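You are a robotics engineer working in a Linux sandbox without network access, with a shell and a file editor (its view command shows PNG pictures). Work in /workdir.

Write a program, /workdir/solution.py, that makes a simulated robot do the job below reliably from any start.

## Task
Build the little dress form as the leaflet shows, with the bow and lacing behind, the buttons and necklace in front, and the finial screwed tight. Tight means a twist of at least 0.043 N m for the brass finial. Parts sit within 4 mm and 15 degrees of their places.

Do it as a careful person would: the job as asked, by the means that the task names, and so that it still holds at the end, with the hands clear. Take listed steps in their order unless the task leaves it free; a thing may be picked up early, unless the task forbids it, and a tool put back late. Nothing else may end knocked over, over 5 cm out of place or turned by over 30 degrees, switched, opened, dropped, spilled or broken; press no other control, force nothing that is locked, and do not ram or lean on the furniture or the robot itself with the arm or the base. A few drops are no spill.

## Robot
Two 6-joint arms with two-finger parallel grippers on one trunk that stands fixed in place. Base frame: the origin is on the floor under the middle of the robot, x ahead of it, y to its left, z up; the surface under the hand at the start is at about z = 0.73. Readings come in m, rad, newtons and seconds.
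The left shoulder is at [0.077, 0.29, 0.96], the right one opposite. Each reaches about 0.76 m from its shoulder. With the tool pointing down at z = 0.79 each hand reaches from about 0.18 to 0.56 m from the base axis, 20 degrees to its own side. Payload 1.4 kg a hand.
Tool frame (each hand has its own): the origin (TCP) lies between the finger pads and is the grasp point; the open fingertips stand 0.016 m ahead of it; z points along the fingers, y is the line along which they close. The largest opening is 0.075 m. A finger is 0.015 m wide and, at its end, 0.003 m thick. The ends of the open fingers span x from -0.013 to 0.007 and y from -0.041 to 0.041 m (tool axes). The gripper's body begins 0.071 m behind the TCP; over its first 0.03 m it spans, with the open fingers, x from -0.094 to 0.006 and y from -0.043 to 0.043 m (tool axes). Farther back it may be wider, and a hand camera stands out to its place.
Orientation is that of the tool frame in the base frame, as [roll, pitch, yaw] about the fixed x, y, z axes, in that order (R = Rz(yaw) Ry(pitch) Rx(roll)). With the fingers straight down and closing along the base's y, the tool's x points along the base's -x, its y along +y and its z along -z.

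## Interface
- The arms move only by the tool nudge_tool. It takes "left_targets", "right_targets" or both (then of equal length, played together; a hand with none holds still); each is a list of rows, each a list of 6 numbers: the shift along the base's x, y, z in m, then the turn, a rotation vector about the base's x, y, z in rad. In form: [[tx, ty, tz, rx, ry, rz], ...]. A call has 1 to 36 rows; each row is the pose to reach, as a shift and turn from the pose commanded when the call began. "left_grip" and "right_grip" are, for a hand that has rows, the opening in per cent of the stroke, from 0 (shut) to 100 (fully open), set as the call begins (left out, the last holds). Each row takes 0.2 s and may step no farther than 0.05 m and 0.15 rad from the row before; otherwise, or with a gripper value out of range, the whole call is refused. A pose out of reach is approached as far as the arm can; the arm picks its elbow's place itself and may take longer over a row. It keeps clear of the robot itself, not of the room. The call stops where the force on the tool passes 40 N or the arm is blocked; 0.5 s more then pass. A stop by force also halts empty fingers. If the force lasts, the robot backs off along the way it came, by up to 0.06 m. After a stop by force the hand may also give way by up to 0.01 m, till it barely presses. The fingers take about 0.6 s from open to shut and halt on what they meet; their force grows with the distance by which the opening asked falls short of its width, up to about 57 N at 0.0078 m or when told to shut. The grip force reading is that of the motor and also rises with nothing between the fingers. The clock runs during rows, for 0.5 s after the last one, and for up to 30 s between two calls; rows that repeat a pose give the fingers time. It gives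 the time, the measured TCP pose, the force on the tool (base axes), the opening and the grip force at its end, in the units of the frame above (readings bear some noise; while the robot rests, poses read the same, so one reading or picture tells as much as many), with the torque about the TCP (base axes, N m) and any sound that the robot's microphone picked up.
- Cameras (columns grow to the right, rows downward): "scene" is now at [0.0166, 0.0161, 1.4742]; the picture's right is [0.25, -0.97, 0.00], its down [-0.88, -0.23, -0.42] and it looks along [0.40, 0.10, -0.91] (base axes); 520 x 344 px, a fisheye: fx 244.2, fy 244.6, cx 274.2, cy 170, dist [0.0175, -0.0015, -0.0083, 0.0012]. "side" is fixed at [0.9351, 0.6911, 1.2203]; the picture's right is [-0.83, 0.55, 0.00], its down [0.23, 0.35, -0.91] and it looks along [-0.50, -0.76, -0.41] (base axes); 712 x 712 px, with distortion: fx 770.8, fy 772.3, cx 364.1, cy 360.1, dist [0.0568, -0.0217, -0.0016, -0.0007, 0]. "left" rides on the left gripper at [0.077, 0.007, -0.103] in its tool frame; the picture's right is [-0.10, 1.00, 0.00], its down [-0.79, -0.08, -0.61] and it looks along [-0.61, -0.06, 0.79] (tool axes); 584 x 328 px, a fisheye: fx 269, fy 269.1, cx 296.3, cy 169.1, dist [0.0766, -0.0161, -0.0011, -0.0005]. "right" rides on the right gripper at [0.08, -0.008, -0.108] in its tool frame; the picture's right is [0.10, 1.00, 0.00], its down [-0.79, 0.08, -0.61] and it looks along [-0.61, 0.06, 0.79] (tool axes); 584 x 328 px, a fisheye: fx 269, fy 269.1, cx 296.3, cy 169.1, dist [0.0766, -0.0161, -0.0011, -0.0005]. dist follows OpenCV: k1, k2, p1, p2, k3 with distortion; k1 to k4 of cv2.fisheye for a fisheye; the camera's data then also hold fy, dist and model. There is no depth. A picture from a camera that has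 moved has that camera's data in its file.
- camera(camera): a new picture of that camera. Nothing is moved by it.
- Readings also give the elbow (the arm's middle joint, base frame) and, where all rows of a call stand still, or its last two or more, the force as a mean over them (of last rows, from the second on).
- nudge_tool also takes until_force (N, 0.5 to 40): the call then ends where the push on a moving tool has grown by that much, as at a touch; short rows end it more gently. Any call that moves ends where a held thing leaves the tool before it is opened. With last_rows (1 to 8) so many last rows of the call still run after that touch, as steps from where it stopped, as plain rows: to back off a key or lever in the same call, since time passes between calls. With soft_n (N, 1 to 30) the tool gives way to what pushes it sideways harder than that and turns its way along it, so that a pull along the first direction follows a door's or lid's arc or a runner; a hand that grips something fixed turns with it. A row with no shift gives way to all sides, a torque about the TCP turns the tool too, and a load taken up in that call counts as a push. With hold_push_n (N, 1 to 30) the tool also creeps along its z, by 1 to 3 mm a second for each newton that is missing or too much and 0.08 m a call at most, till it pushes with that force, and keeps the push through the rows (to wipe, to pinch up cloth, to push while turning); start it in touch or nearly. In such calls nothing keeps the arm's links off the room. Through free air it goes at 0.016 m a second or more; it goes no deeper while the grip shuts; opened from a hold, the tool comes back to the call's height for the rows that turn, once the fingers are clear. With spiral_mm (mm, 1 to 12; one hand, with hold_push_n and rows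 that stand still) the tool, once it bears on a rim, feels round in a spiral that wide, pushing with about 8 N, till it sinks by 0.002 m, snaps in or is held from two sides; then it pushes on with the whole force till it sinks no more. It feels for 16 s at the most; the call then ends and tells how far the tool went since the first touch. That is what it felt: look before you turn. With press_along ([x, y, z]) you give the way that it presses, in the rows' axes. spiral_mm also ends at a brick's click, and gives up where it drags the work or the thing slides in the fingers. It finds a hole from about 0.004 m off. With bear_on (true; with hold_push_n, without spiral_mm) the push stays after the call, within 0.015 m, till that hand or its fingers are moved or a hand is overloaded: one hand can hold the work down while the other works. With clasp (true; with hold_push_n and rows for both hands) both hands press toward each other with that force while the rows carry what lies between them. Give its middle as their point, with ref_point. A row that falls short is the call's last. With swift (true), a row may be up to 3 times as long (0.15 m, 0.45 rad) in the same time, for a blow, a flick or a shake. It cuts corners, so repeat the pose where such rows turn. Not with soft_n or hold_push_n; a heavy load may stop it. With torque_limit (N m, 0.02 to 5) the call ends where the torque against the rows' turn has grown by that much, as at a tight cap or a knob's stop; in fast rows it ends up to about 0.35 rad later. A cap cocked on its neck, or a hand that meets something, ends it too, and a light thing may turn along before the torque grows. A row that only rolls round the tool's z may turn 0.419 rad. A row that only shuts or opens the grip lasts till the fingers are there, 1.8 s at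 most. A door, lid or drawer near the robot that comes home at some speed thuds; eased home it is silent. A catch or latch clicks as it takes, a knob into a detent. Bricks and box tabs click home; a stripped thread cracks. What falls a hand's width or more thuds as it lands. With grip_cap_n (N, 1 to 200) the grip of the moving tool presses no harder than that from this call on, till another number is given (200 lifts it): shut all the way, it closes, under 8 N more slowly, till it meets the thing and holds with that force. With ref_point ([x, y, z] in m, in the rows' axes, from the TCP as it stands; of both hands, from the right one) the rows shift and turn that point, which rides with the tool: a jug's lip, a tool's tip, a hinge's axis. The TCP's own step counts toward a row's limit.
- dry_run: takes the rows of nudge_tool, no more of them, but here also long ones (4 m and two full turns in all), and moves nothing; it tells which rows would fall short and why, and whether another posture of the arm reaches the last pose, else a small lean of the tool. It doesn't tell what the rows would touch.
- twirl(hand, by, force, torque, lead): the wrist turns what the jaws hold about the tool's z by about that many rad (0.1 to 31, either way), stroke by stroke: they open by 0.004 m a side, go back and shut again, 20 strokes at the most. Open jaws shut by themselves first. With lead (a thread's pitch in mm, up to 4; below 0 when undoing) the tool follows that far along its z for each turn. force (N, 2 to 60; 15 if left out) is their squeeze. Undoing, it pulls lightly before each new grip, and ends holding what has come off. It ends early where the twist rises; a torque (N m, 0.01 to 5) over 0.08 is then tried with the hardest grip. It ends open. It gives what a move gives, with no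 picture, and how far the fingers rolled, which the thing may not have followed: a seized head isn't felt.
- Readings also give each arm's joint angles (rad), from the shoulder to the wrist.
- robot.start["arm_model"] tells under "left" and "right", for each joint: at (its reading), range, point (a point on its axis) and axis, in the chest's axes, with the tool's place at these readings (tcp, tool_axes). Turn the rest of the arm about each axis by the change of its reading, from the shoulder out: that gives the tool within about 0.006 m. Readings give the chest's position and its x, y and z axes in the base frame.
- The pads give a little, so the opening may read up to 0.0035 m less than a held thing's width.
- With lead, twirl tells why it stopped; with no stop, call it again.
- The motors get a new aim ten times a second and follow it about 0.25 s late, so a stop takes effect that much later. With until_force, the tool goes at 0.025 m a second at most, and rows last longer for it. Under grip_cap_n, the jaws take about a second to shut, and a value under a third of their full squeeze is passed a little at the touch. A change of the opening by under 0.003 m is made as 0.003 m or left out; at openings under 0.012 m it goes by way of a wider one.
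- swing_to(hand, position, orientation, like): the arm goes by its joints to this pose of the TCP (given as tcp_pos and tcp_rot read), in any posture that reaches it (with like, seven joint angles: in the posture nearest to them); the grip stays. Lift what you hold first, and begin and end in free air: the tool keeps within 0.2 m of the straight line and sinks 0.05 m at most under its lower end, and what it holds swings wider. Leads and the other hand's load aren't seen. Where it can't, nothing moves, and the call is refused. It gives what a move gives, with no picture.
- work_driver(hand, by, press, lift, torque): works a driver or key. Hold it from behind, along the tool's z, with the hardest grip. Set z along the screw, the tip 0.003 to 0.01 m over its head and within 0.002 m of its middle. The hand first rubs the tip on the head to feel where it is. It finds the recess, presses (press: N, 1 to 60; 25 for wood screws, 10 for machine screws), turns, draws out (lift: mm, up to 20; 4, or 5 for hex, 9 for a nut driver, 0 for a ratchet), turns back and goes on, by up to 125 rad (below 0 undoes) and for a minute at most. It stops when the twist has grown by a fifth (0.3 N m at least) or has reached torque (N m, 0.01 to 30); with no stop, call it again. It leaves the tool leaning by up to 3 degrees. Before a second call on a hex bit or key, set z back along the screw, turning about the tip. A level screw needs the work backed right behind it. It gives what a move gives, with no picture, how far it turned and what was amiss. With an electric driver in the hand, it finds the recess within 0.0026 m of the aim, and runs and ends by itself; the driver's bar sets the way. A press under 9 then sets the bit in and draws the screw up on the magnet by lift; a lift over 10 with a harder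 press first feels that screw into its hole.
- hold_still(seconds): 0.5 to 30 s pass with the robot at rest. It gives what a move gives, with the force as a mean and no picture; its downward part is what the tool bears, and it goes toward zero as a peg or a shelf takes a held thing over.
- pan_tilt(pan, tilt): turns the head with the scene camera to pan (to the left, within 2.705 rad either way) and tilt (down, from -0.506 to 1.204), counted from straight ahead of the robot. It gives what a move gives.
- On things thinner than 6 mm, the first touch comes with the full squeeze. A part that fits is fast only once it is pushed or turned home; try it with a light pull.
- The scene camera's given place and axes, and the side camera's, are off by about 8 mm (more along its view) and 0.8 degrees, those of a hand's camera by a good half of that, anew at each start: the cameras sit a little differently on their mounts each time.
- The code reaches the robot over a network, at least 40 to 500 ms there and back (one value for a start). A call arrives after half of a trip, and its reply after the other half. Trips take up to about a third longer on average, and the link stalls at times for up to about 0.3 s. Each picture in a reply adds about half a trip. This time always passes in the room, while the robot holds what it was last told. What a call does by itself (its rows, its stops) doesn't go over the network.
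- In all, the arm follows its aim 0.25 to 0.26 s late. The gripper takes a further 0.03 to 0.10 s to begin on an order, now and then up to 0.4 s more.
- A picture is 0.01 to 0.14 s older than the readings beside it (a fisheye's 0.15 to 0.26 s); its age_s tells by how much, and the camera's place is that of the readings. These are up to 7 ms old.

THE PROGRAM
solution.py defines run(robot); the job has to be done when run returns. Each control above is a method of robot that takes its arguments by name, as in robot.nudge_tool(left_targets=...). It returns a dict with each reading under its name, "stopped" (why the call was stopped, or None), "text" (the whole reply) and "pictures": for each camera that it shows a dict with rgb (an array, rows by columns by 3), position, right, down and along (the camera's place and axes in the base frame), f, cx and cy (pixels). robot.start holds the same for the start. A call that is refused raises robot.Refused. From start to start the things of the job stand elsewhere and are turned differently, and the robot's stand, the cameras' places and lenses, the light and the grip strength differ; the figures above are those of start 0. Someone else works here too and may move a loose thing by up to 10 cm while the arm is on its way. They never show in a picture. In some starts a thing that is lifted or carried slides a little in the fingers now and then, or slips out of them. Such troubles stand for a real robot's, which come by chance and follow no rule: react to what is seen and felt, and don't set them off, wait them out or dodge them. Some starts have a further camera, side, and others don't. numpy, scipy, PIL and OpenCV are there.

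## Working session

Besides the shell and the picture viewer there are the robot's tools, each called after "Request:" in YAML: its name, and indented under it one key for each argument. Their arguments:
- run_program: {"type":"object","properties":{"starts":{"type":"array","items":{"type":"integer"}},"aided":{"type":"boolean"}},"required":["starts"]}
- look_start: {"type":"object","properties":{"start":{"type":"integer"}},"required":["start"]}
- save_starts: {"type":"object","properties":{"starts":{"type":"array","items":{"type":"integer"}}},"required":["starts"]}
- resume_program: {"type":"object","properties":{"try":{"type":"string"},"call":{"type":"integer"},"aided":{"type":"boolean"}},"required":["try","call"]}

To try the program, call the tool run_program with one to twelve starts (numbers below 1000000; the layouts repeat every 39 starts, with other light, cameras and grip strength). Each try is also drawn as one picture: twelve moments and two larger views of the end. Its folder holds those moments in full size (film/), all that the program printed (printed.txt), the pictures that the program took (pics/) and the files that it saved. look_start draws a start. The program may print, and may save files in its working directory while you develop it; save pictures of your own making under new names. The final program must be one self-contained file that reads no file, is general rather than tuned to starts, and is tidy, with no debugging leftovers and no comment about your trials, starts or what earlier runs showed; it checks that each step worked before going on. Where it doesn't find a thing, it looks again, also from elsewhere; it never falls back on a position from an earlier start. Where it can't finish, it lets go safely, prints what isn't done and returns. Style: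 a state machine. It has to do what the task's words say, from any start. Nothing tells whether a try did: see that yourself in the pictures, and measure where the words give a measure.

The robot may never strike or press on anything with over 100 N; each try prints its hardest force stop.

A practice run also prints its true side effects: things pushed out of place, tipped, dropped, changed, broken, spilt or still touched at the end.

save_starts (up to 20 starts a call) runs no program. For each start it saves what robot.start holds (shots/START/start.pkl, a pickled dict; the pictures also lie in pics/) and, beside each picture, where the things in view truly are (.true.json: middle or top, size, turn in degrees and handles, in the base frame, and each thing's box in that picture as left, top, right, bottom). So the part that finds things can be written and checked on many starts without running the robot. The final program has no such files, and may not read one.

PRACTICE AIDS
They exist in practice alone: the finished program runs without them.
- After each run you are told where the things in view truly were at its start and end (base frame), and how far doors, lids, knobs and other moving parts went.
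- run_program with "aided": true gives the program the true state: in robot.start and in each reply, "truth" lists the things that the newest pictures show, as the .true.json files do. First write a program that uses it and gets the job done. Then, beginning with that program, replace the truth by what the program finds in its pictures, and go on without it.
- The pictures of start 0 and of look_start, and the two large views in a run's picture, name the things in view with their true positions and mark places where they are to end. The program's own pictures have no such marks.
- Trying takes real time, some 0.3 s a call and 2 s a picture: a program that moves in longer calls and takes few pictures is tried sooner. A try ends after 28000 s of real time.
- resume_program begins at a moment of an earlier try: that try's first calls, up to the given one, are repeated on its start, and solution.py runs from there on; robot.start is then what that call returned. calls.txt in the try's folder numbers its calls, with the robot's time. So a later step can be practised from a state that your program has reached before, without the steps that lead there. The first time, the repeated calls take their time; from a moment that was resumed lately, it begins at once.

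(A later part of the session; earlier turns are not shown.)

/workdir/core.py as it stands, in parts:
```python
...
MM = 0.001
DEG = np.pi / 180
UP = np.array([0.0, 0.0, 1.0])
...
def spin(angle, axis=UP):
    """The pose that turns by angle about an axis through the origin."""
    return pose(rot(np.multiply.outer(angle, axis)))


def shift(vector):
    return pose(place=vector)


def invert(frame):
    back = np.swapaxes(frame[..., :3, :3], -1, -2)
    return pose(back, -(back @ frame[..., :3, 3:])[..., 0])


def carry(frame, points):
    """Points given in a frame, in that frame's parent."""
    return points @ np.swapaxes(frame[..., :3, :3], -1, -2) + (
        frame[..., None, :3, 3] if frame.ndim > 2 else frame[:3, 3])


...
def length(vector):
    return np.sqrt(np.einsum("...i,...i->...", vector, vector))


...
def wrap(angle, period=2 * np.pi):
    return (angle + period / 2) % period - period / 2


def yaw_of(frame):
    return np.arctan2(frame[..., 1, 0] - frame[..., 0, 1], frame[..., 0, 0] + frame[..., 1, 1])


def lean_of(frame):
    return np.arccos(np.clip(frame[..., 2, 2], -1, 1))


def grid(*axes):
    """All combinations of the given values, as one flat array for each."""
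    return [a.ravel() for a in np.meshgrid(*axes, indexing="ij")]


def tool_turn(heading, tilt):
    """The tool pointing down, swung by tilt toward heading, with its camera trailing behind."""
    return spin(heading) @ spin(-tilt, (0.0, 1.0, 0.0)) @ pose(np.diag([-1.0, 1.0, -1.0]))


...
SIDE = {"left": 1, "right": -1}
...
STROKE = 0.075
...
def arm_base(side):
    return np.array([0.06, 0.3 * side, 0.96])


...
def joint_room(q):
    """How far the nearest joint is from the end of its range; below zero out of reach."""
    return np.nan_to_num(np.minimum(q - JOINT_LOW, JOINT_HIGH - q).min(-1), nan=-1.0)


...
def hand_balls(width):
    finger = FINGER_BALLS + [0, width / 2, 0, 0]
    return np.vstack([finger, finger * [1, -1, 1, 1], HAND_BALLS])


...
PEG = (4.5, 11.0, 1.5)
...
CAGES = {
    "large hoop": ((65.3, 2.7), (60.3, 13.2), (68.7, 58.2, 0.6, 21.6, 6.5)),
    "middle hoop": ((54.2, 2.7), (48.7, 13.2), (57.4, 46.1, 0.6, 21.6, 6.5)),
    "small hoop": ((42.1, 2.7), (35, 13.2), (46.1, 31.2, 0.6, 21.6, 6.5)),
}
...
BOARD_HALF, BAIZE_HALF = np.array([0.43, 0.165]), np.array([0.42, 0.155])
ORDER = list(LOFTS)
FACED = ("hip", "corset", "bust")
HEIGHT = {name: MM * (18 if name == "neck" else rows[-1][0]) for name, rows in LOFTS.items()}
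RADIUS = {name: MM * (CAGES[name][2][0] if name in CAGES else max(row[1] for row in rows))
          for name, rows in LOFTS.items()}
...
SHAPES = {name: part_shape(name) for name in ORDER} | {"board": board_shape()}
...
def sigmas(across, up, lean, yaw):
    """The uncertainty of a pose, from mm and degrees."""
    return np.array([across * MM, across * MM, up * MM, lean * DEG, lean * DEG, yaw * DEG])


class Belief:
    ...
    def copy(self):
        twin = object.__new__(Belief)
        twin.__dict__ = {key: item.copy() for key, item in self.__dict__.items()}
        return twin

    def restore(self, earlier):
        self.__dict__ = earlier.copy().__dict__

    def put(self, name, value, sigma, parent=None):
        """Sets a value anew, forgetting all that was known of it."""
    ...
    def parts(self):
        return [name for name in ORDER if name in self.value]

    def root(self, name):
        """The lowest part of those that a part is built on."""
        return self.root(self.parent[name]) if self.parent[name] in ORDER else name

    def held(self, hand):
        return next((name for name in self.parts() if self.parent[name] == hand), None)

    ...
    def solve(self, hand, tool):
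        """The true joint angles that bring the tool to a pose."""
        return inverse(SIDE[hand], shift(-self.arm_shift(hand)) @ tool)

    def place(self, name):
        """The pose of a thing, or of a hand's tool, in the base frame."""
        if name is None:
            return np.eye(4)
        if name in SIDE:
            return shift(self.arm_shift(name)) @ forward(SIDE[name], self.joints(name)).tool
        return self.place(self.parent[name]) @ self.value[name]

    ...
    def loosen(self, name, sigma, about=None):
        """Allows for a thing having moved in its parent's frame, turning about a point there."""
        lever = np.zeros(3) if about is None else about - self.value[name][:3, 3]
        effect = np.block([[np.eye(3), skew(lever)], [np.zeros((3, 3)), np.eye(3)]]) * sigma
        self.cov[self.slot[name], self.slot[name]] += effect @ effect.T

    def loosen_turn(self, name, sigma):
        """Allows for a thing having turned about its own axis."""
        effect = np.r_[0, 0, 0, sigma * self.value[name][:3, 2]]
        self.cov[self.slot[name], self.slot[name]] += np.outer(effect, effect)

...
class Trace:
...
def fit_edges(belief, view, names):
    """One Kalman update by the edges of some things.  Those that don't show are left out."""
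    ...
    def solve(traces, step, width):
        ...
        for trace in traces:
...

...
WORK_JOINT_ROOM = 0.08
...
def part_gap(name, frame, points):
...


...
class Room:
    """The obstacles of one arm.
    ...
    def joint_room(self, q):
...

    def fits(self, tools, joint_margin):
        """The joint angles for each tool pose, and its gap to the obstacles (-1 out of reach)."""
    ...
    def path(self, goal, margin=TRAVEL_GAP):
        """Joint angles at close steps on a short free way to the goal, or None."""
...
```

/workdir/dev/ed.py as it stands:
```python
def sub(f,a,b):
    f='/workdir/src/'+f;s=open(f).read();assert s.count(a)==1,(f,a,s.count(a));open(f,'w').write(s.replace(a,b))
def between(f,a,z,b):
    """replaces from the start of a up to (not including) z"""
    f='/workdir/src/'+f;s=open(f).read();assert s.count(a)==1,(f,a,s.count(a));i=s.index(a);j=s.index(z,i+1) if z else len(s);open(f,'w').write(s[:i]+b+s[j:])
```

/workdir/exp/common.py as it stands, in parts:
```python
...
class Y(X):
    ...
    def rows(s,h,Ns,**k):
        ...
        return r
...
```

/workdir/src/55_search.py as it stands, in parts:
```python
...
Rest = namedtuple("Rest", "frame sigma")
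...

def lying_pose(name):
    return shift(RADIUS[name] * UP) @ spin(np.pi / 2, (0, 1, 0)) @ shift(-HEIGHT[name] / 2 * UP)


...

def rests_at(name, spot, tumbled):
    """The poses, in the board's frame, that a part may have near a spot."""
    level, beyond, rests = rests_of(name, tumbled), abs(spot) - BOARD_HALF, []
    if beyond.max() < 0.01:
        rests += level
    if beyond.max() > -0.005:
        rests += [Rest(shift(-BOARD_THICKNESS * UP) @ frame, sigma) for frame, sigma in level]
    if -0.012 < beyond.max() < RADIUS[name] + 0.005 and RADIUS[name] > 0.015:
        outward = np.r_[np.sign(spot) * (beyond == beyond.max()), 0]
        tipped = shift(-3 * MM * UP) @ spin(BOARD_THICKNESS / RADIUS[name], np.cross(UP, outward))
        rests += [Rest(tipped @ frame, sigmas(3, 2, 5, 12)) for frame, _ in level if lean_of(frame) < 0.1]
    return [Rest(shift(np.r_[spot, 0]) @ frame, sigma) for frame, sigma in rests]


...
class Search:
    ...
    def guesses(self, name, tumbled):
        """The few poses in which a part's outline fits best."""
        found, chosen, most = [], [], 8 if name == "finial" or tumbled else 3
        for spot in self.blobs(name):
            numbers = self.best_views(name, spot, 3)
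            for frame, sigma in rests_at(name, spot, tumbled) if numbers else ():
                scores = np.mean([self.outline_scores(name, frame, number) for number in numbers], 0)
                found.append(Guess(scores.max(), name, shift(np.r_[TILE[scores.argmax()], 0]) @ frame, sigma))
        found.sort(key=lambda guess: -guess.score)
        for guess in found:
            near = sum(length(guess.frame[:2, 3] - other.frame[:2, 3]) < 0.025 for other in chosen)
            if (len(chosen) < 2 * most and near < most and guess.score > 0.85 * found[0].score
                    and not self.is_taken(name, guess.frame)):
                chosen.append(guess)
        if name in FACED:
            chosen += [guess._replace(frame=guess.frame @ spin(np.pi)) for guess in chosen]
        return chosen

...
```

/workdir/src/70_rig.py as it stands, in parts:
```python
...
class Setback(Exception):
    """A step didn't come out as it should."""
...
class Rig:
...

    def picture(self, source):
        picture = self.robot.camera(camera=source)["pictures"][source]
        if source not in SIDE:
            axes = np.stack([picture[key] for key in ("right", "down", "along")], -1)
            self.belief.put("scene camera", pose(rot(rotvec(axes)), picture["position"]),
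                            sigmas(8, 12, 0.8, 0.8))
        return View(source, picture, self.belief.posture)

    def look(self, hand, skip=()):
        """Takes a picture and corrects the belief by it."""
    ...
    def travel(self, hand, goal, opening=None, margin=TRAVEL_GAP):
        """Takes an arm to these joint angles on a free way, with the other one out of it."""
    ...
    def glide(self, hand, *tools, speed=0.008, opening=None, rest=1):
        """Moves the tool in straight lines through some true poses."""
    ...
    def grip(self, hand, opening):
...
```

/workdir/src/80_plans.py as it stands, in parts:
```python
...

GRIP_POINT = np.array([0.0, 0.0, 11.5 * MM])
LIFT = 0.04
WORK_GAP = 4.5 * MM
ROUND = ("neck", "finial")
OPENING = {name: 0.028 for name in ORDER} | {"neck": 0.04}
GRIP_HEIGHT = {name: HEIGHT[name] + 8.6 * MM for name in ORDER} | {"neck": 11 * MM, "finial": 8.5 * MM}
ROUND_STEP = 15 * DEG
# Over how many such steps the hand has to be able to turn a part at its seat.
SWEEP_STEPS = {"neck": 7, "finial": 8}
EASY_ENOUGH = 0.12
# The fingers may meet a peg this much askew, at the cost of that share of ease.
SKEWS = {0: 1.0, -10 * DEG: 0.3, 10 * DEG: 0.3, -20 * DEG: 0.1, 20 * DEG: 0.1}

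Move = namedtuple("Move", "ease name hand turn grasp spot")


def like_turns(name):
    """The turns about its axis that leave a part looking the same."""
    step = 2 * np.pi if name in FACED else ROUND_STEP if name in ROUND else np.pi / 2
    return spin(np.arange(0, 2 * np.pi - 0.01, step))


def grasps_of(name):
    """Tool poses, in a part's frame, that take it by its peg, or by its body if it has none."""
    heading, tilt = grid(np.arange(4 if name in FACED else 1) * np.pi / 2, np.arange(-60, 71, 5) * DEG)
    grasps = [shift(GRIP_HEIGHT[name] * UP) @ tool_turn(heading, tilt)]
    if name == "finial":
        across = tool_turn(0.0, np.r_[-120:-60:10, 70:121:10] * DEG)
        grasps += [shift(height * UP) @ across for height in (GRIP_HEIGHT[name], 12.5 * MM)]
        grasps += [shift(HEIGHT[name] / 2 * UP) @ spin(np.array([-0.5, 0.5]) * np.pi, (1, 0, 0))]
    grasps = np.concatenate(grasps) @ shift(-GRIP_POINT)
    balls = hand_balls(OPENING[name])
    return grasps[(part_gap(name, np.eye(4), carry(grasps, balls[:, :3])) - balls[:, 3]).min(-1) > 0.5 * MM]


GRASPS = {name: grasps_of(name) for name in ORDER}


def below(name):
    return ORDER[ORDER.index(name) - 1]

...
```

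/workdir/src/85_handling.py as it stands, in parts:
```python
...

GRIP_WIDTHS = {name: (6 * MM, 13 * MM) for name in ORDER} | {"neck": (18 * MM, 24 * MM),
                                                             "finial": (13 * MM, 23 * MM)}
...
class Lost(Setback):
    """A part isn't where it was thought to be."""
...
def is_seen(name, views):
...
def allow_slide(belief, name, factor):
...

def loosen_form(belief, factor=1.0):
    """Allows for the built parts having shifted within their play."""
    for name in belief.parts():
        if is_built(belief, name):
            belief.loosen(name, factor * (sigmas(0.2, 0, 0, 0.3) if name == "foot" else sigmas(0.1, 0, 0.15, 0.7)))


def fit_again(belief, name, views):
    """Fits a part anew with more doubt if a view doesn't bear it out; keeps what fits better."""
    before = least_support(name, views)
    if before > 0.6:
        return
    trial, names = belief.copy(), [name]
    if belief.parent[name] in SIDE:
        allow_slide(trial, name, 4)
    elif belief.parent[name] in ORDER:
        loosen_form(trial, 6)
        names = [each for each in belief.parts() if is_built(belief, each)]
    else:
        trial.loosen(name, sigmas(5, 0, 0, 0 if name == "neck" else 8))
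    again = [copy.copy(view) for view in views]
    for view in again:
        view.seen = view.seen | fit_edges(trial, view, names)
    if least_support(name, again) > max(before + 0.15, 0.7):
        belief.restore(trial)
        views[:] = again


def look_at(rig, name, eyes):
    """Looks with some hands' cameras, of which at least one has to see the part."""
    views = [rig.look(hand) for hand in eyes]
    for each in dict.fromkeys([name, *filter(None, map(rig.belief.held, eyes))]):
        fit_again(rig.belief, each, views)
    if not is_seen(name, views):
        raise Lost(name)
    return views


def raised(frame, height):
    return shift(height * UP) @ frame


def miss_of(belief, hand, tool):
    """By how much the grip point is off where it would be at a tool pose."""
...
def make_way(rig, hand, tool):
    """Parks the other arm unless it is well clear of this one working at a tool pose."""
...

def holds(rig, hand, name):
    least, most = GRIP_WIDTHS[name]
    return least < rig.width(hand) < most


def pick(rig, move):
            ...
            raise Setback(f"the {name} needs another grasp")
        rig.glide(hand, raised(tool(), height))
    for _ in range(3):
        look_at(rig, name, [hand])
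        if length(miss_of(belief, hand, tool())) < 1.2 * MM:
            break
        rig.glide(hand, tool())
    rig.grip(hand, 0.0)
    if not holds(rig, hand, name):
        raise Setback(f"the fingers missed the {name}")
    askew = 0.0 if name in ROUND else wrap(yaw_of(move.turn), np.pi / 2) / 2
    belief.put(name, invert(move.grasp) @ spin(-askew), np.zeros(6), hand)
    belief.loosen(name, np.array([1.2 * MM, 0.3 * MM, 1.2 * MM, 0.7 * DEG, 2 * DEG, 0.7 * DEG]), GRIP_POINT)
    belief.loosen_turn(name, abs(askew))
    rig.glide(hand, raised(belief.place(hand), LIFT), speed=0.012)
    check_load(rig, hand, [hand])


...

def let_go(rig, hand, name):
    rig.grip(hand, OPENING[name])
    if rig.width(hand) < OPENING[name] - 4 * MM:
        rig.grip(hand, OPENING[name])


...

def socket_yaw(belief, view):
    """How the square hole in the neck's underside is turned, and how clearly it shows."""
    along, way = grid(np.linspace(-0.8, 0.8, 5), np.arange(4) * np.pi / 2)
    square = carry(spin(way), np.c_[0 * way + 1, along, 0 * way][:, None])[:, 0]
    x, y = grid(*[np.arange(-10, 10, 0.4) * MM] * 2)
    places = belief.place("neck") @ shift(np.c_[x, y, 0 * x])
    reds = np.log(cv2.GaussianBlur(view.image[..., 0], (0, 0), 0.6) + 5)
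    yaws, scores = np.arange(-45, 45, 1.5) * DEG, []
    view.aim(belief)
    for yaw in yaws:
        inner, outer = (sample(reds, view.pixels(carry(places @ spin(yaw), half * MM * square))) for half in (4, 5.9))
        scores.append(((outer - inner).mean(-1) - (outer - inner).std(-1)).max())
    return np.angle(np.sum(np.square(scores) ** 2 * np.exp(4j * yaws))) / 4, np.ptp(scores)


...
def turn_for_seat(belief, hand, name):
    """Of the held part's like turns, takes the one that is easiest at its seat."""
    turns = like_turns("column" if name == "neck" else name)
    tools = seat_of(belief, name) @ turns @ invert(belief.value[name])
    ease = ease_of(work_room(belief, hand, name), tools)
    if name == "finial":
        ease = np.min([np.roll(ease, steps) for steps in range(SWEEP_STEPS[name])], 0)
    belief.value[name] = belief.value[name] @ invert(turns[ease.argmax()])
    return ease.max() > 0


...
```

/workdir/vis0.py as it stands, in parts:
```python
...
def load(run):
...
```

```bash
cd /workdir/dev; export OMP_NUM_THREADS=1 OPENBLAS_NUM_THREADS=1; python - <<'E'
from ed import *
between('55_search.py','def lying_pose(name)','def rests_at','''def lying_poses(name):
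    """The poses in which a part can lie on its side, with its middle over the origin."""
    leans = np.arange(0, 360 if name in FACED else 180, 2) * DEG
    frames = spin(leans, (1, 0, 0)) @ shift(-HEIGHT[name] / 2 * UP)
    heights = -carry(frames, SHAPES[name].edges[:, :3])[..., 2].min(-1)
    stable = (heights == ndimage.minimum_filter1d(heights, 9)) & (abs(abs(wrap(leans)) - 1.9) < 0.8)
    return (shift(np.outer(heights, UP)) @ frames)[stable]


LYING_POSES = {name: lying_poses(name) for name in ORDER[1:] if name not in CAGES}


def is_lying(frame):
    return lean_of(frame) > 1


def rests_of(name, tumbled):
    """Ways for a part to rest on a level top, with its middle over the origin."""
    steps = {"neck": 1, "finial": 1, "foot": 3, "column": 3}.get(name, 5 if name in CAGES else 6)
    span = np.pi if name in FACED else np.pi / 2
    rests = [Rest(spin(yaw), sigmas(3, 0.3, 0.2, 0 if steps == 1 else 12))
             for yaw in np.arange(steps) * span / steps]
    for frame in LYING_POSES.get(name, ()) if tumbled or name == "finial" else ():
        rests += [Rest(spin(yaw) @ frame, sigmas(3, 1, 6 if name in FACED else 4, 12))
                  for yaw in np.arange(12) * np.pi / 6]
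    return rests


''')
sub('55_search.py','''            chosen += [guess._replace(frame=guess.frame @ spin(np.pi)) for guess in chosen]''','''            chosen += [guess._replace(frame=guess.frame @ spin(np.pi)) for guess in chosen
                       if not is_lying(guess.frame)]''')
between('80_plans.py','GRIP_POINT =',None,'''GRIP_POINT = np.array([0.0, 0.0, 11.5 * MM])
LIFT = 0.04
WORK_GAP = 4.5 * MM
ROUND = ("neck", "finial")
ROUND_STEP = 15 * DEG
# At what height a part's body is gripped, and its width there, in mm.
BODY_GRIPS = {"column": (17, 26), "hip": (10, 57), "corset": (12, 36), "bust": (20, 56),
              "neck": (11, 22.5), "finial": (8.5, 17.5)}
# Over how many round steps the hand has to be able to turn a part at its seat.
SWEEP_STEPS = {"neck": 7, "finial": 8}
EASY_ENOUGH = 0.12
# The fingers may meet a peg this much askew, at the cost of that share of ease.
SKEWS = {0: 1.0, -10 * DEG: 0.3, 10 * DEG: 0.3, -20 * DEG: 0.1, 20 * DEG: 0.1}

# A way to hold a part: the turns about its axis that make no odds, and tool poses in its frame.
Hold = namedtuple("Hold", "name width opening turns grasps")
Move = namedtuple("Move", "ease hold hand turn grasp spot")


def turns_by(step):
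    return spin(np.arange(0, 2 * np.pi - 0.01, step))


def hold_on(name, width, step, grasps):
    opening = min(width + (12 if name == "finial" else 19) * MM, STROKE)
    grasps, balls = grasps @ shift(-GRIP_POINT), hand_balls(opening)
    clear = (part_gap(name, np.eye(4), carry(grasps, balls[:, :3])) - balls[:, 3]).min(-1) > 0.5 * MM
    return Hold(name, width, opening, turns_by(2 * np.pi if name in FACED else step), grasps[clear])


def standing_hold(name):
    """From above, by the peg, or by the body of a part that has none."""
    tools = tool_turn(*grid(np.arange(4 if name in FACED else 1) * np.pi / 2, np.arange(-60, 71, 5) * DEG))
    if name in ROUND:
        height, width = MM * np.array(BODY_GRIPS[name])
        return hold_on(name, width, ROUND_STEP, shift(height * UP) @ tools)
    return hold_on(name, 2 * PEG[0] * MM, np.pi / 2, shift((HEIGHT[name] + 8.6 * MM) * UP) @ tools)


def lying_hold(name):
    """Across the body, so that the hand can stand the part up; a finial also by its ends."""
    height, width = MM * np.array(BODY_GRIPS[name])
    tools = tool_turn(*grid([-np.pi / 2, np.pi / 2] if name in FACED else [0.0], np.arange(-120, 121, 7.5) * DEG))
    grasps = shift(height * UP) @ tools @ shift(4 * MM * (name in FACED) * UP)
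    if name == "finial":
        by_ends = shift(HEIGHT[name] / 2 * UP) @ spin(np.array([-0.5, 0.5]) * np.pi, (1, 0, 0))
        grasps = np.concatenate([grasps, shift(4 * MM * UP) @ grasps[abs(grasps[:, 2, 2]) < 0.5], by_ends])
    return hold_on(name, width, ROUND_STEP, grasps)


STANDING = {name: standing_hold(name) for name in ORDER}
LYING = {name: lying_hold(name) for name in BODY_GRIPS}


def is_by_peg(hold):
    return hold is STANDING[hold.name] and hold.name not in ROUND


def below(name):
    return ORDER[ORDER.index(name) - 1]


def work_room(belief, hand, hold):
    close = [below(hold.name)] if hold.name in ROUND else []
    return Room(belief, hand, hold.opening, close, without=[hold.name], other=False)


def ease_of(room, tools):
    """From 0 (not at all) to 1: how well an arm can work at each tool pose and straight above it."""
    q, gaps = room.fits(tools, WORK_JOINT_ROOM)
    ease, free = np.zeros(gaps.shape), gaps > WORK_GAP
    tools = tools[free]
    q_above, gaps_above = room.fits(shift(LIFT * UP) @ tools, WORK_JOINT_ROOM)
    joints = np.minimum(room.joint_room(q[free]), room.joint_room(q_above))
    tilt = np.arctan2(-tools[:, 2, 0], -tools[:, 2, 2])
    ease[free] = ((joints / 0.35).clip(0, 1) * ((gaps_above - WORK_GAP) / 0.02).clip(0, 1)
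                  / (1 + ((tilt - 0.5) / 0.8) ** 2 + (tools[:, 2, 1] / 0.3) ** 2))
    return ease


def grasp_ease(belief, hand, hold, frames, wanted=True, sweep=1):
    """The ease of each wanted grasp on a part in each pose, and the turn that gives it."""
    wanted = np.broadcast_to(wanted, len(hold.grasps))
    table = np.zeros(frames.shape[:-2] + (len(hold.turns), len(wanted)))
    tools = frames[..., None, None, :, :] @ hold.turns[:, None] @ hold.grasps[wanted]
    table[..., wanted] = ease_of(work_room(belief, hand, hold), tools)
    table = ndimage.minimum_filter1d(table, sweep, axis=-2, mode="wrap")
    return table.max(-2), hold.turns[table.argmax(-2)]


def pick_ease(belief, hand, hold):
    """Like grasp_ease, for a part where it is now; a loose peg turns to fit the fingers."""
    skews = SKEWS if is_by_peg(hold) else {0: 1.0}
    askew = spin(np.array(list(skews), float))
    ease, turns = grasp_ease(belief, hand, hold, belief.place(hold.name) @ askew)
    ease = ease * np.array(list(skews.values()))[:, None]
    best = ease.argmax(0)
    return ease.max(0), askew[best] @ turns[best, np.arange(len(best))]


def is_built(belief, name):
    return name in belief.value and belief.root(name) == "foot"


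def built(belief):
    return [name for name in ORDER if is_built(belief, name)]


def seat_of(belief, name):
    """Where a part belongs: upright on the one below it, turned like that one and the foot."""
    under = belief.place(below(name))
    yaw = yaw_of(under) + np.clip(wrap(yaw_of(belief.place("foot")) - yaw_of(under)), -2 * DEG, 2 * DEG)
    return shift(carry(under, HEIGHT[below(name)] * UP)) @ spin(yaw)


def built_up_to(belief, name):
    """A copy of the belief in which it is this part's turn."""
    future = belief.copy()
    for each in ORDER[len(built(belief)):ORDER.index(name)]:
        future.put(each, shift(HEIGHT[below(each)] * UP), np.zeros(6), below(each))
    return future


def seat_ease(future, hand, name):
    return grasp_ease(future, hand, STANDING[name], seat_of(future, name), sweep=SWEEP_STEPS.get(name, 1))[0]


def beside_form(future, name):
    """Whether a part can be lifted without touching what has been built."""
    widest = max(RADIUS[each] for each in built(future))
    away = length((carry(future.place(name), HEIGHT[name] / 2 * UP) - future.place("foot")[:3, 3])[:2])
    return away > widest + RADIUS[name] + 8 * MM or widest <= RADIUS["foot"]


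def best_move(moves):
    move = max(moves, key=lambda each: each.ease, default=None)
    return move if move and move.ease > 0 else None


def direct_move(belief, name):
    """The best way to take a part straight to its seat when it is its turn, or None."""
    future, hold, moves = built_up_to(belief, name), STANDING[name], []
    if not beside_form(future, name) or is_lying(belief.place(name)):
        return None
    for hand in SIDE:
        here, turns = pick_ease(future, hand, hold)
        ease = here * seat_ease(future, hand, name)
        best = ease.argmax()
        moves.append(Move(ease[best], hold, hand, turns[best], hold.grasps[best], None))
    return best_move(moves)


def free_spots(belief, name, count, random):
    """Upright poses on the board, within reach and with room round them, turned at random."""
    half = BAIZE_HALF - RADIUS[name] - 5 * MM
    x, y, yaw = random.uniform(np.r_[-half, 0], np.r_[half, 2 * np.pi], (12 * count, 3)).T
    spots = belief.place("board") @ shift(np.c_[x, y, 0 * x]) @ spin(yaw)
    places = spots[:, :3, 3]
    free = np.min([length((places - arm_base(side))[:, :2]) for side in SIDE.values()], 0) < 0.62
    for other in belief.parts():
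        if other != name:
            size = RADIUS["large hoop"] + 0.015 if other == "foot" else RADIUS[other]
            free &= length((places - belief.place(other)[:3, 3])[:, :2]) > size + RADIUS[name] + 0.02
    return spots[free][:count]


def leaning_poses(name):
    """Poses on the edge of its underside from which a part drops upright when it is let go."""
    depth = SHAPES[name].rows[0, 2]
    leans = np.arctan2(2 * depth, HEIGHT[name]) * np.array([-0.55, -0.28, 0, 0.28, 0.55])
    frames = spin(leans, (1, 0, 0))
    return shift(np.outer(-carry(frames, SHAPES[name].edges[:, :3])[..., 2].min(-1), UP)) @ frames


def onward_ease(belief, name, spots):
    """How easily a part could be taken to its seat from each of some spots."""
    future, ease = built_up_to(belief, name), np.zeros(len(spots))
    for hand in SIDE:
        seat = seat_ease(future, hand, name)
        there = grasp_ease(future, hand, STANDING[name], spots, seat > 0.5 * seat.max())[0]
        ease = np.maximum(ease, (there * seat).max(-1))
    return ease


def moves_to(belief, hold, spots):
    """For each spot, the best move that takes a part there."""
    moves = [[] for _ in spots]
    for hand in SIDE:
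        here, turns = pick_ease(belief, hand, hold)
        there, spot_turns = grasp_ease(belief, hand, hold, spots, here > 0)
        ease = here * there
        for i, best in enumerate(ease.argmax(-1)):
            moves[i].append(Move(ease[i, best], hold, hand, turns[best], hold.grasps[best],
                                 spots[i] @ spot_turns[i, best]))
    return [max(pair, key=lambda move: move.ease) for pair in moves]


def staging_move(belief, name, random, detour=True):
    """The best way to put a part where it can be taken to its seat from, or else halfway there."""
    lying = is_lying(belief.place(name))
    hold = (LYING if lying else STANDING)[name]
    count = 100 if len(hold.turns) > 4 else 600
    spots = free_spots(belief, name, count * (1 + 2 * (lying and name in FACED)), random)
    onward = onward_ease(belief, name, spots)
    spots, onward = spots[onward > 2 * EASY_ENOUGH], onward[onward > 2 * EASY_ENOUGH]
    if lying:
        spots = spots @ random.choice(leaning_poses(name), len(spots))
    move = best_move(each._replace(ease=each.ease * later)
                     for each, later in zip(moves_to(belief, hold, spots), onward))
    if move or not detour:
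        return move
    spots = free_spots(belief, name, count, random)
    if lying:
        spots = spots @ random.choice(LYING_POSES[name], len(spots))
    for move in sorted(moves_to(belief, hold, spots), key=lambda each: -each.ease)[:6]:
        later = belief.copy()
        later.put(name, move.spot, np.zeros(6))
        if move.ease > 0 and staging_move(later, name, random, False):
            return move
    return None


def next_move(belief, random):
    """Puts awkward parts right while the form is still low, and else fetches the next one."""
    for name in reversed(ORDER[len(built(belief)):]):
        direct = direct_move(belief, name)
        if not direct or direct.ease < EASY_ENOUGH:
            staged = staging_move(belief, name, random)
            if staged and not (direct and direct.ease > 0.7 * staged.ease):
                return staged
    return direct


''')
between('85_handling.py','GRIP_WIDTHS =','SEATED','''# Turns of a part that make it look much the same from afar.
LOOK_ALIKES = {name: [spin(np.pi)] for name in FACED} | {
    "column": [spin(-30 * DEG), spin(30 * DEG)], "finial": [shift(HEIGHT["finial"] * UP) @ spin(np.pi, (1, 0, 0))]}
''')
between('85_handling.py','def loosen_form','def fit_again','''def loosen_form(belief, factor=1.0):
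    """Allows for the built parts having shifted within their play."""
    for name in built(belief):
        belief.loosen(name, factor * (sigmas(0.2, 0, 0, 0.3) if name == "foot" else sigmas(0.1, 0, 0.15, 0.7)))


''')
sub('85_handling.py','names = [each for each in belief.parts() if is_built(belief, each)]','names = built(belief)')
between('85_handling.py','def look_at','def raised','''def confirm(belief, name, views):
    """Makes sure that at least one of some views shows a part, and that all agree with the loads."""
    for each in dict.fromkeys([name, *filter(None, (belief.held(view.hand) for view in views))]):
        fit_again(belief, each, views)
    if not is_seen(name, views):
        raise Lost(name)
    return views


def look_at(rig, name, eyes):
    return confirm(rig.belief, name, [rig.look(hand) for hand in eyes])


def reconsider(belief, name, view):
    """Takes another pose for a loose part if a close view bears it out clearly better."""
    if name not in view.seen:
        return False
    best, least = None, max(view.seen[name].closeness + 0.08, 0.45)
    for turn in [np.eye(4)] + LOOK_ALIKES.get(name, []):
        trial = belief.copy()
        trial.put(name, belief.value[name] @ turn, sigmas(2.5, 1.5, 6, 0 if name == "neck" else 8), "board")
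        seen = fit_edges(trial, view, [name])
        if name in seen and seen[name].closeness > least:
            best, least = trial, seen[name].closeness
    if best:
        belief.restore(best)
    return best is not None


''')
between('85_handling.py','def holds(rig','def socket_yaw','''def close_on(rig, hand, hold):
    rig.grip(hand, 0.0)
    if not 0.85 * hold.width - 2.5 * MM < rig.width(hand) < 1.25 * hold.width:
        raise Setback(f"the fingers missed the {hold.name}")


def let_go(rig, hand, hold):
    rig.grip(hand, hold.opening)
    if rig.width(hand) < hold.opening - 4 * MM:
        rig.grip(hand, hold.opening)


def pick(rig, move):
    """Takes a part and lifts it."""
    belief, name, hand = rig.belief, move.hold.name, move.hand

    def tool():
        return belief.place(name) @ move.turn @ move.grasp

    make_way(rig, hand, tool())
    rig.travel(hand, belief.solve(hand, raised(tool(), LIFT)), move.hold.opening)
    belief.loosen(name, sigmas(1.5, 0, 0, 3))
    for height in (0.014, 0.0):
        view = rig.look(hand)
        if reconsider(belief, name, view):
            raise Setback(f"the {name} lies otherwise than was thought")
        confirm(belief, name, [view])
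        if not work_room(belief, hand, move.hold).fits(tool(), 0.02)[1] > WORK_GAP - 2 * MM:
            raise Setback(f"the {name} needs another grasp")
        rig.glide(hand, raised(tool(), height))
    for _ in range(3):
        look_at(rig, name, [hand])
        if length(miss_of(belief, hand, tool())) < 1.2 * MM:
            break
        rig.glide(hand, tool())
    close_on(rig, hand, move.hold)
    askew = wrap(yaw_of(move.turn), np.pi / 2) / 2 if is_by_peg(move.hold) else 0.0
    belief.put(name, invert(move.grasp) @ spin(-askew), np.zeros(6), hand)
    belief.loosen(name, np.array([1.2 * MM, 0.3 * MM, 1.2 * MM, 0.7 * DEG, 2 * DEG, 0.7 * DEG]), GRIP_POINT)
    belief.loosen_turn(name, abs(askew))
    rig.glide(hand, raised(belief.place(hand), LIFT), speed=0.012)
    check_load(rig, hand, [hand])


def check_load(rig, hand, eyes):
    """Finds out how the held part sits in the fingers, where it may have slid."""
    belief, name = rig.belief, rig.belief.held(hand)
    if not rig.holds(hand):
        raise Lost(name)
    allow_slide(belief, name, 1.5)
    views = [rig.look(eye) for eye in eyes]
    fit_again(belief, name, views)
    if not is_seen(name, views):
        raise Setback(f"the {name} has slid in the fingers")


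def put_down(rig, move):
    """Sets the held part on the board, at the move's spot."""
    belief, name, hand = rig.belief, move.hold.name, move.hand
    spot = invert(belief.place("board")) @ move.spot

    def tool():
        return belief.place("board") @ spot @ invert(belief.value[name])

    make_way(rig, hand, tool())
    rig.travel(hand, belief.solve(hand, raised(tool(), LIFT)))
    check_load(rig, hand, [hand])
    rig.glide(hand, raised(tool(), 8 * MM), speed=0.012)
    rig.look(hand)
    rig.glide(hand, raised(tool(), 0.3 * MM), speed=0.004)
    let_go(rig, hand, move.hold)
    if is_lying(spot):
        belief.put(name, spot, sigmas(3, 0.5, 2, 8), "board")
    else:
        rest = shift(spot[:3, 3] * (1, 1, 0)) @ spin(yaw_of(spot))
        belief.put(name, rest, sigmas(1.5 + 10 * lean_of(spot), 0.2, 0.2, 0 if name in ROUND else 3), "board")
    rig.glide(hand, raised(belief.place(hand), LIFT), speed=0.012)
    look_at(rig, name, [hand])


''')
sub('85_handling.py','''    turns = like_turns("column" if name == "neck" else name)
    tools = seat_of(belief, name) @ turns @ invert(belief.value[name])
    ease = ease_of(work_room(belief, hand, name), tools)''','''    turns = turns_by(np.pi / 2) if name == "neck" else STANDING[name].turns
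    tools = seat_of(belief, name) @ turns @ invert(belief.value[name])
    ease = ease_of(work_room(belief, hand, STANDING[name]), tools)''')
sub('85_handling.py','not holds(rig, hand, name):\n        raise Setback(f"the {name} doesn\'t go on")','not rig.holds(hand):\n        raise Setback(f"the {name} doesn\'t go on")')
sub('85_handling.py','''    let_go(rig, hand, name)
    turn =''','''    let_go(rig, hand, STANDING[name])
    turn =''')
sub('70_rig.py','''    def picture(self, source):''','''    def holds(self, hand):
        return self.width(hand) > 4.5 * MM and self.reading[f"{hand}_finger_force"] > 12

    def picture(self, source):''')
E
cd ..; grep -n "OPENING\|GRASPS\|like_turns\|holds(\|let_go\|work_room\|move.name\|put_down" src/8[58]* src/90*; python - <<'E'
import sys; sys.path.insert(0,'/workdir/dev')
import pickle
L=[]
with open('/workdir/runs/027_start1/log.pkl','rb') as f:
    for i in range(125):
        n,k,r=pickle.load(f)
        if 't' in r and i>0: print(i,round(r['left_width']*1000),round(r['left_finger_force']),round(r['right_width']*1000),round(r['right_finger_force']),end=' | ')
E
```

```text
src/85_handling.py:113:def let_go(rig, hand, hold):
src/85_handling.py:134:        if not work_room(belief, hand, move.hold).fits(tool(), 0.02)[1] > WORK_GAP - 2 * MM:
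src/85_handling.py:154:    if not rig.holds(hand):
src/85_handling.py:163:def put_down(rig, move):
src/85_handling.py:177:    let_go(rig, hand, move.hold)
src/85_handling.py:229:    ease = ease_of(work_room(belief, hand, STANDING[name]), tools)
src/85_handling.py:276:    if miss_of(belief, hand, tool)[2] > 2.5 * MM or not rig.holds(hand):
src/85_handling.py:286:    let_go(rig, hand, STANDING[name])
src/88_finial.py:29:            grasps = like_turns("finial")[:, None] @ GRASPS["finial"]
src/88_finial.py:30:            ease = ease_of(work_room(belief, hand, "finial"), self.axis() @ grasps)
src/88_finial.py:60:        rig.travel(hand, self.belief.solve(hand, raised(self.tool(angle), LIFT)), OPENING["finial"])
src/88_finial.py:74:        if not holds(rig, hand, "finial"):
src/88_finial.py:82:        if not holds(self.rig, self.hand, "finial"):
src/88_finial.py:147:    let_go(rig, sweep.hand, "finial")
src/88_finial.py:162:    let_go(sweep.rig, sweep.hand, "finial")
src/90_builder.py:88:        put_down(self.rig, self.move.hand, self.move.spot)
src/90_builder.py:97:        ease = ease_of(work_room(belief, hand, name), spots @ invert(belief.value[name]))
src/90_builder.py:100:        put_down(self.rig, hand, spots[np.argmax(ease * (0.1 + onward_ease(belief, name, spots)))])
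src/90_builder.py:104:        hand, name = self.move.hand, self.move.name
src/90_builder.py:150:            if name and not holds(rig, hand, name):
src/90_builder.py:152:            if (not name or name in lost) and rig.width(hand) < OPENING["foot"] - 4 * MM:
src/90_builder.py:153:                rig.grip(hand, OPENING["finial"])
1 28 0 75 0 | 3 28 0 75 0 | 5 28 0 75 0 | 7 8 54 75 0 | 8 8 54 75 0 | 10 8 54 75 0 | 11 8 54 75 0 | 12 8 54 75 0 | 15 8 54 75 0 | 18 8 54 75 0 | 21 8 54 75 0 | 22 8 54 75 0 | 23 28 0 75 0 | 24 28 0 75 0 | 27 28 0 75 0 | 28 28 0 40 0 | 30 28 0 40 0 | 32 28 0 40 0 | 34 28 0 40 0 | 36 28 0 22 54 | 37 28 0 22 54 | 39 28 0 22 54 | 40 75 0 22 54 | 44 75 0 22 54 | 45 75 0 22 54 | 48 75 0 22 54 | 51 75 0 22 54 | 52 75 0 22 54 | 53 75 0 22 55 | 54 75 0 22 54 | 56 75 0 22 54 | 58 75 0 22 54 | 59 75 0 40 0 | 60 75 0 40 0 | 62 75 0 40 0 | 64 75 0 40 0 | 66 75 0 40 0 | 68 75 0 21 54 | 69 75 0 21 54 | 71 75 0 21 54 | 72 75 0 21 54 | 73 75 0 21 54 | 77 75 0 21 54 | 78 75 0 21 54 | 81 75 0 21 54 | 84 75 0 21 54 | 87 75 0 21 54 | 88 75 0 21 54 | 89 75 0 40 0 | 90 75 0 40 0 | 93 75 0 28 0 | 95 75 0 28 0 | 97 75 0 28 0 | 99 75 0 28 0 | 101 75 0 17 54 | 102 75 0 17 54 | 104 75 0 17 54 | 105 75 0 17 54 | 106 75 0 17 54 | 109 75 0 17 54 | 112 75 0 17 54 | 113 75 0 17 54 | 114 75 0 17 55 | 115 75 0 28 0 | 116 75 0 28 0 | 119 75 0 28 0 | 121 75 0 17 54 | 122 75 0 17 54 | 123 75 0 28 0 | 124 75 0 28 0 | 
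```

```bash
cd /workdir; cat /tmp/o1 /tmp/o2 | grep "foo" | sed 's/| hip.*| nec/| nec/; s/[0-9.]*mm//g; s/ -\?[0-9]*d / /g; s/| fin.*//' 
```

```text
     foo 0.86  | col 0.76  | lar 0.75  | mid 0.69  | sma 0.68  | nec 0.77  
     foo 0.78  | col 0.79  | lar 0.73  | mid 0.67  | sma 0.77  | nec 0.74/o0.46  
     foo 0.70  | col 0.63  | lar 0.64  | mid 0.58  | sma 0.59  | nec 0.65  
     foo 0.78  | col 0.78  | lar 0.69  | mid 0.74  | sma 0.75  | nec 0.75  
     foo 0.81  | col 0.78  | lar 0.69  | mid 0.74  | sma 0.74  | nec 0.73  
     foo 0.73  | col 0.60/o0.28  | lar 0.69  | mid 0.66  | sma 0.74  | nec 0.78  
     foo 0.86  | col 0.74  | lar 0.71  | mid 0.76  | sma 0.77  | nec 0.77  
     foo 0.73  | col 0.71  | lar 0.70  | mid 0.69  | sma 0.63  | nec 0.76  
     foo 0.77  | col 0.73  | lar 0.64  | mid 0.69  | sma 0.62  | nec 0.70  
     foo 0.79  | col 0.60  | lar 0.64  | mid 0.56  | sma 0.69  | nec 0.65  
     foo 0.81  | col 0.75  | lar 0.66  | mid 0.67  | sma 0.67  | nec 0.77  
     foo 0.82  | col 0.69  | lar 0.76  | mid 0.72  | sma 0.71  | nec 0.77/o0.46  
     foo 0.86  | col 0.73  | lar 0.73  | mid 0.71  | sma 0.70  | nec 0.74  
     foo 0.83  | col 0.68  | lar 0.64  | mid 0.62  | sma 0.61  | nec 0.75/o0.48  
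```

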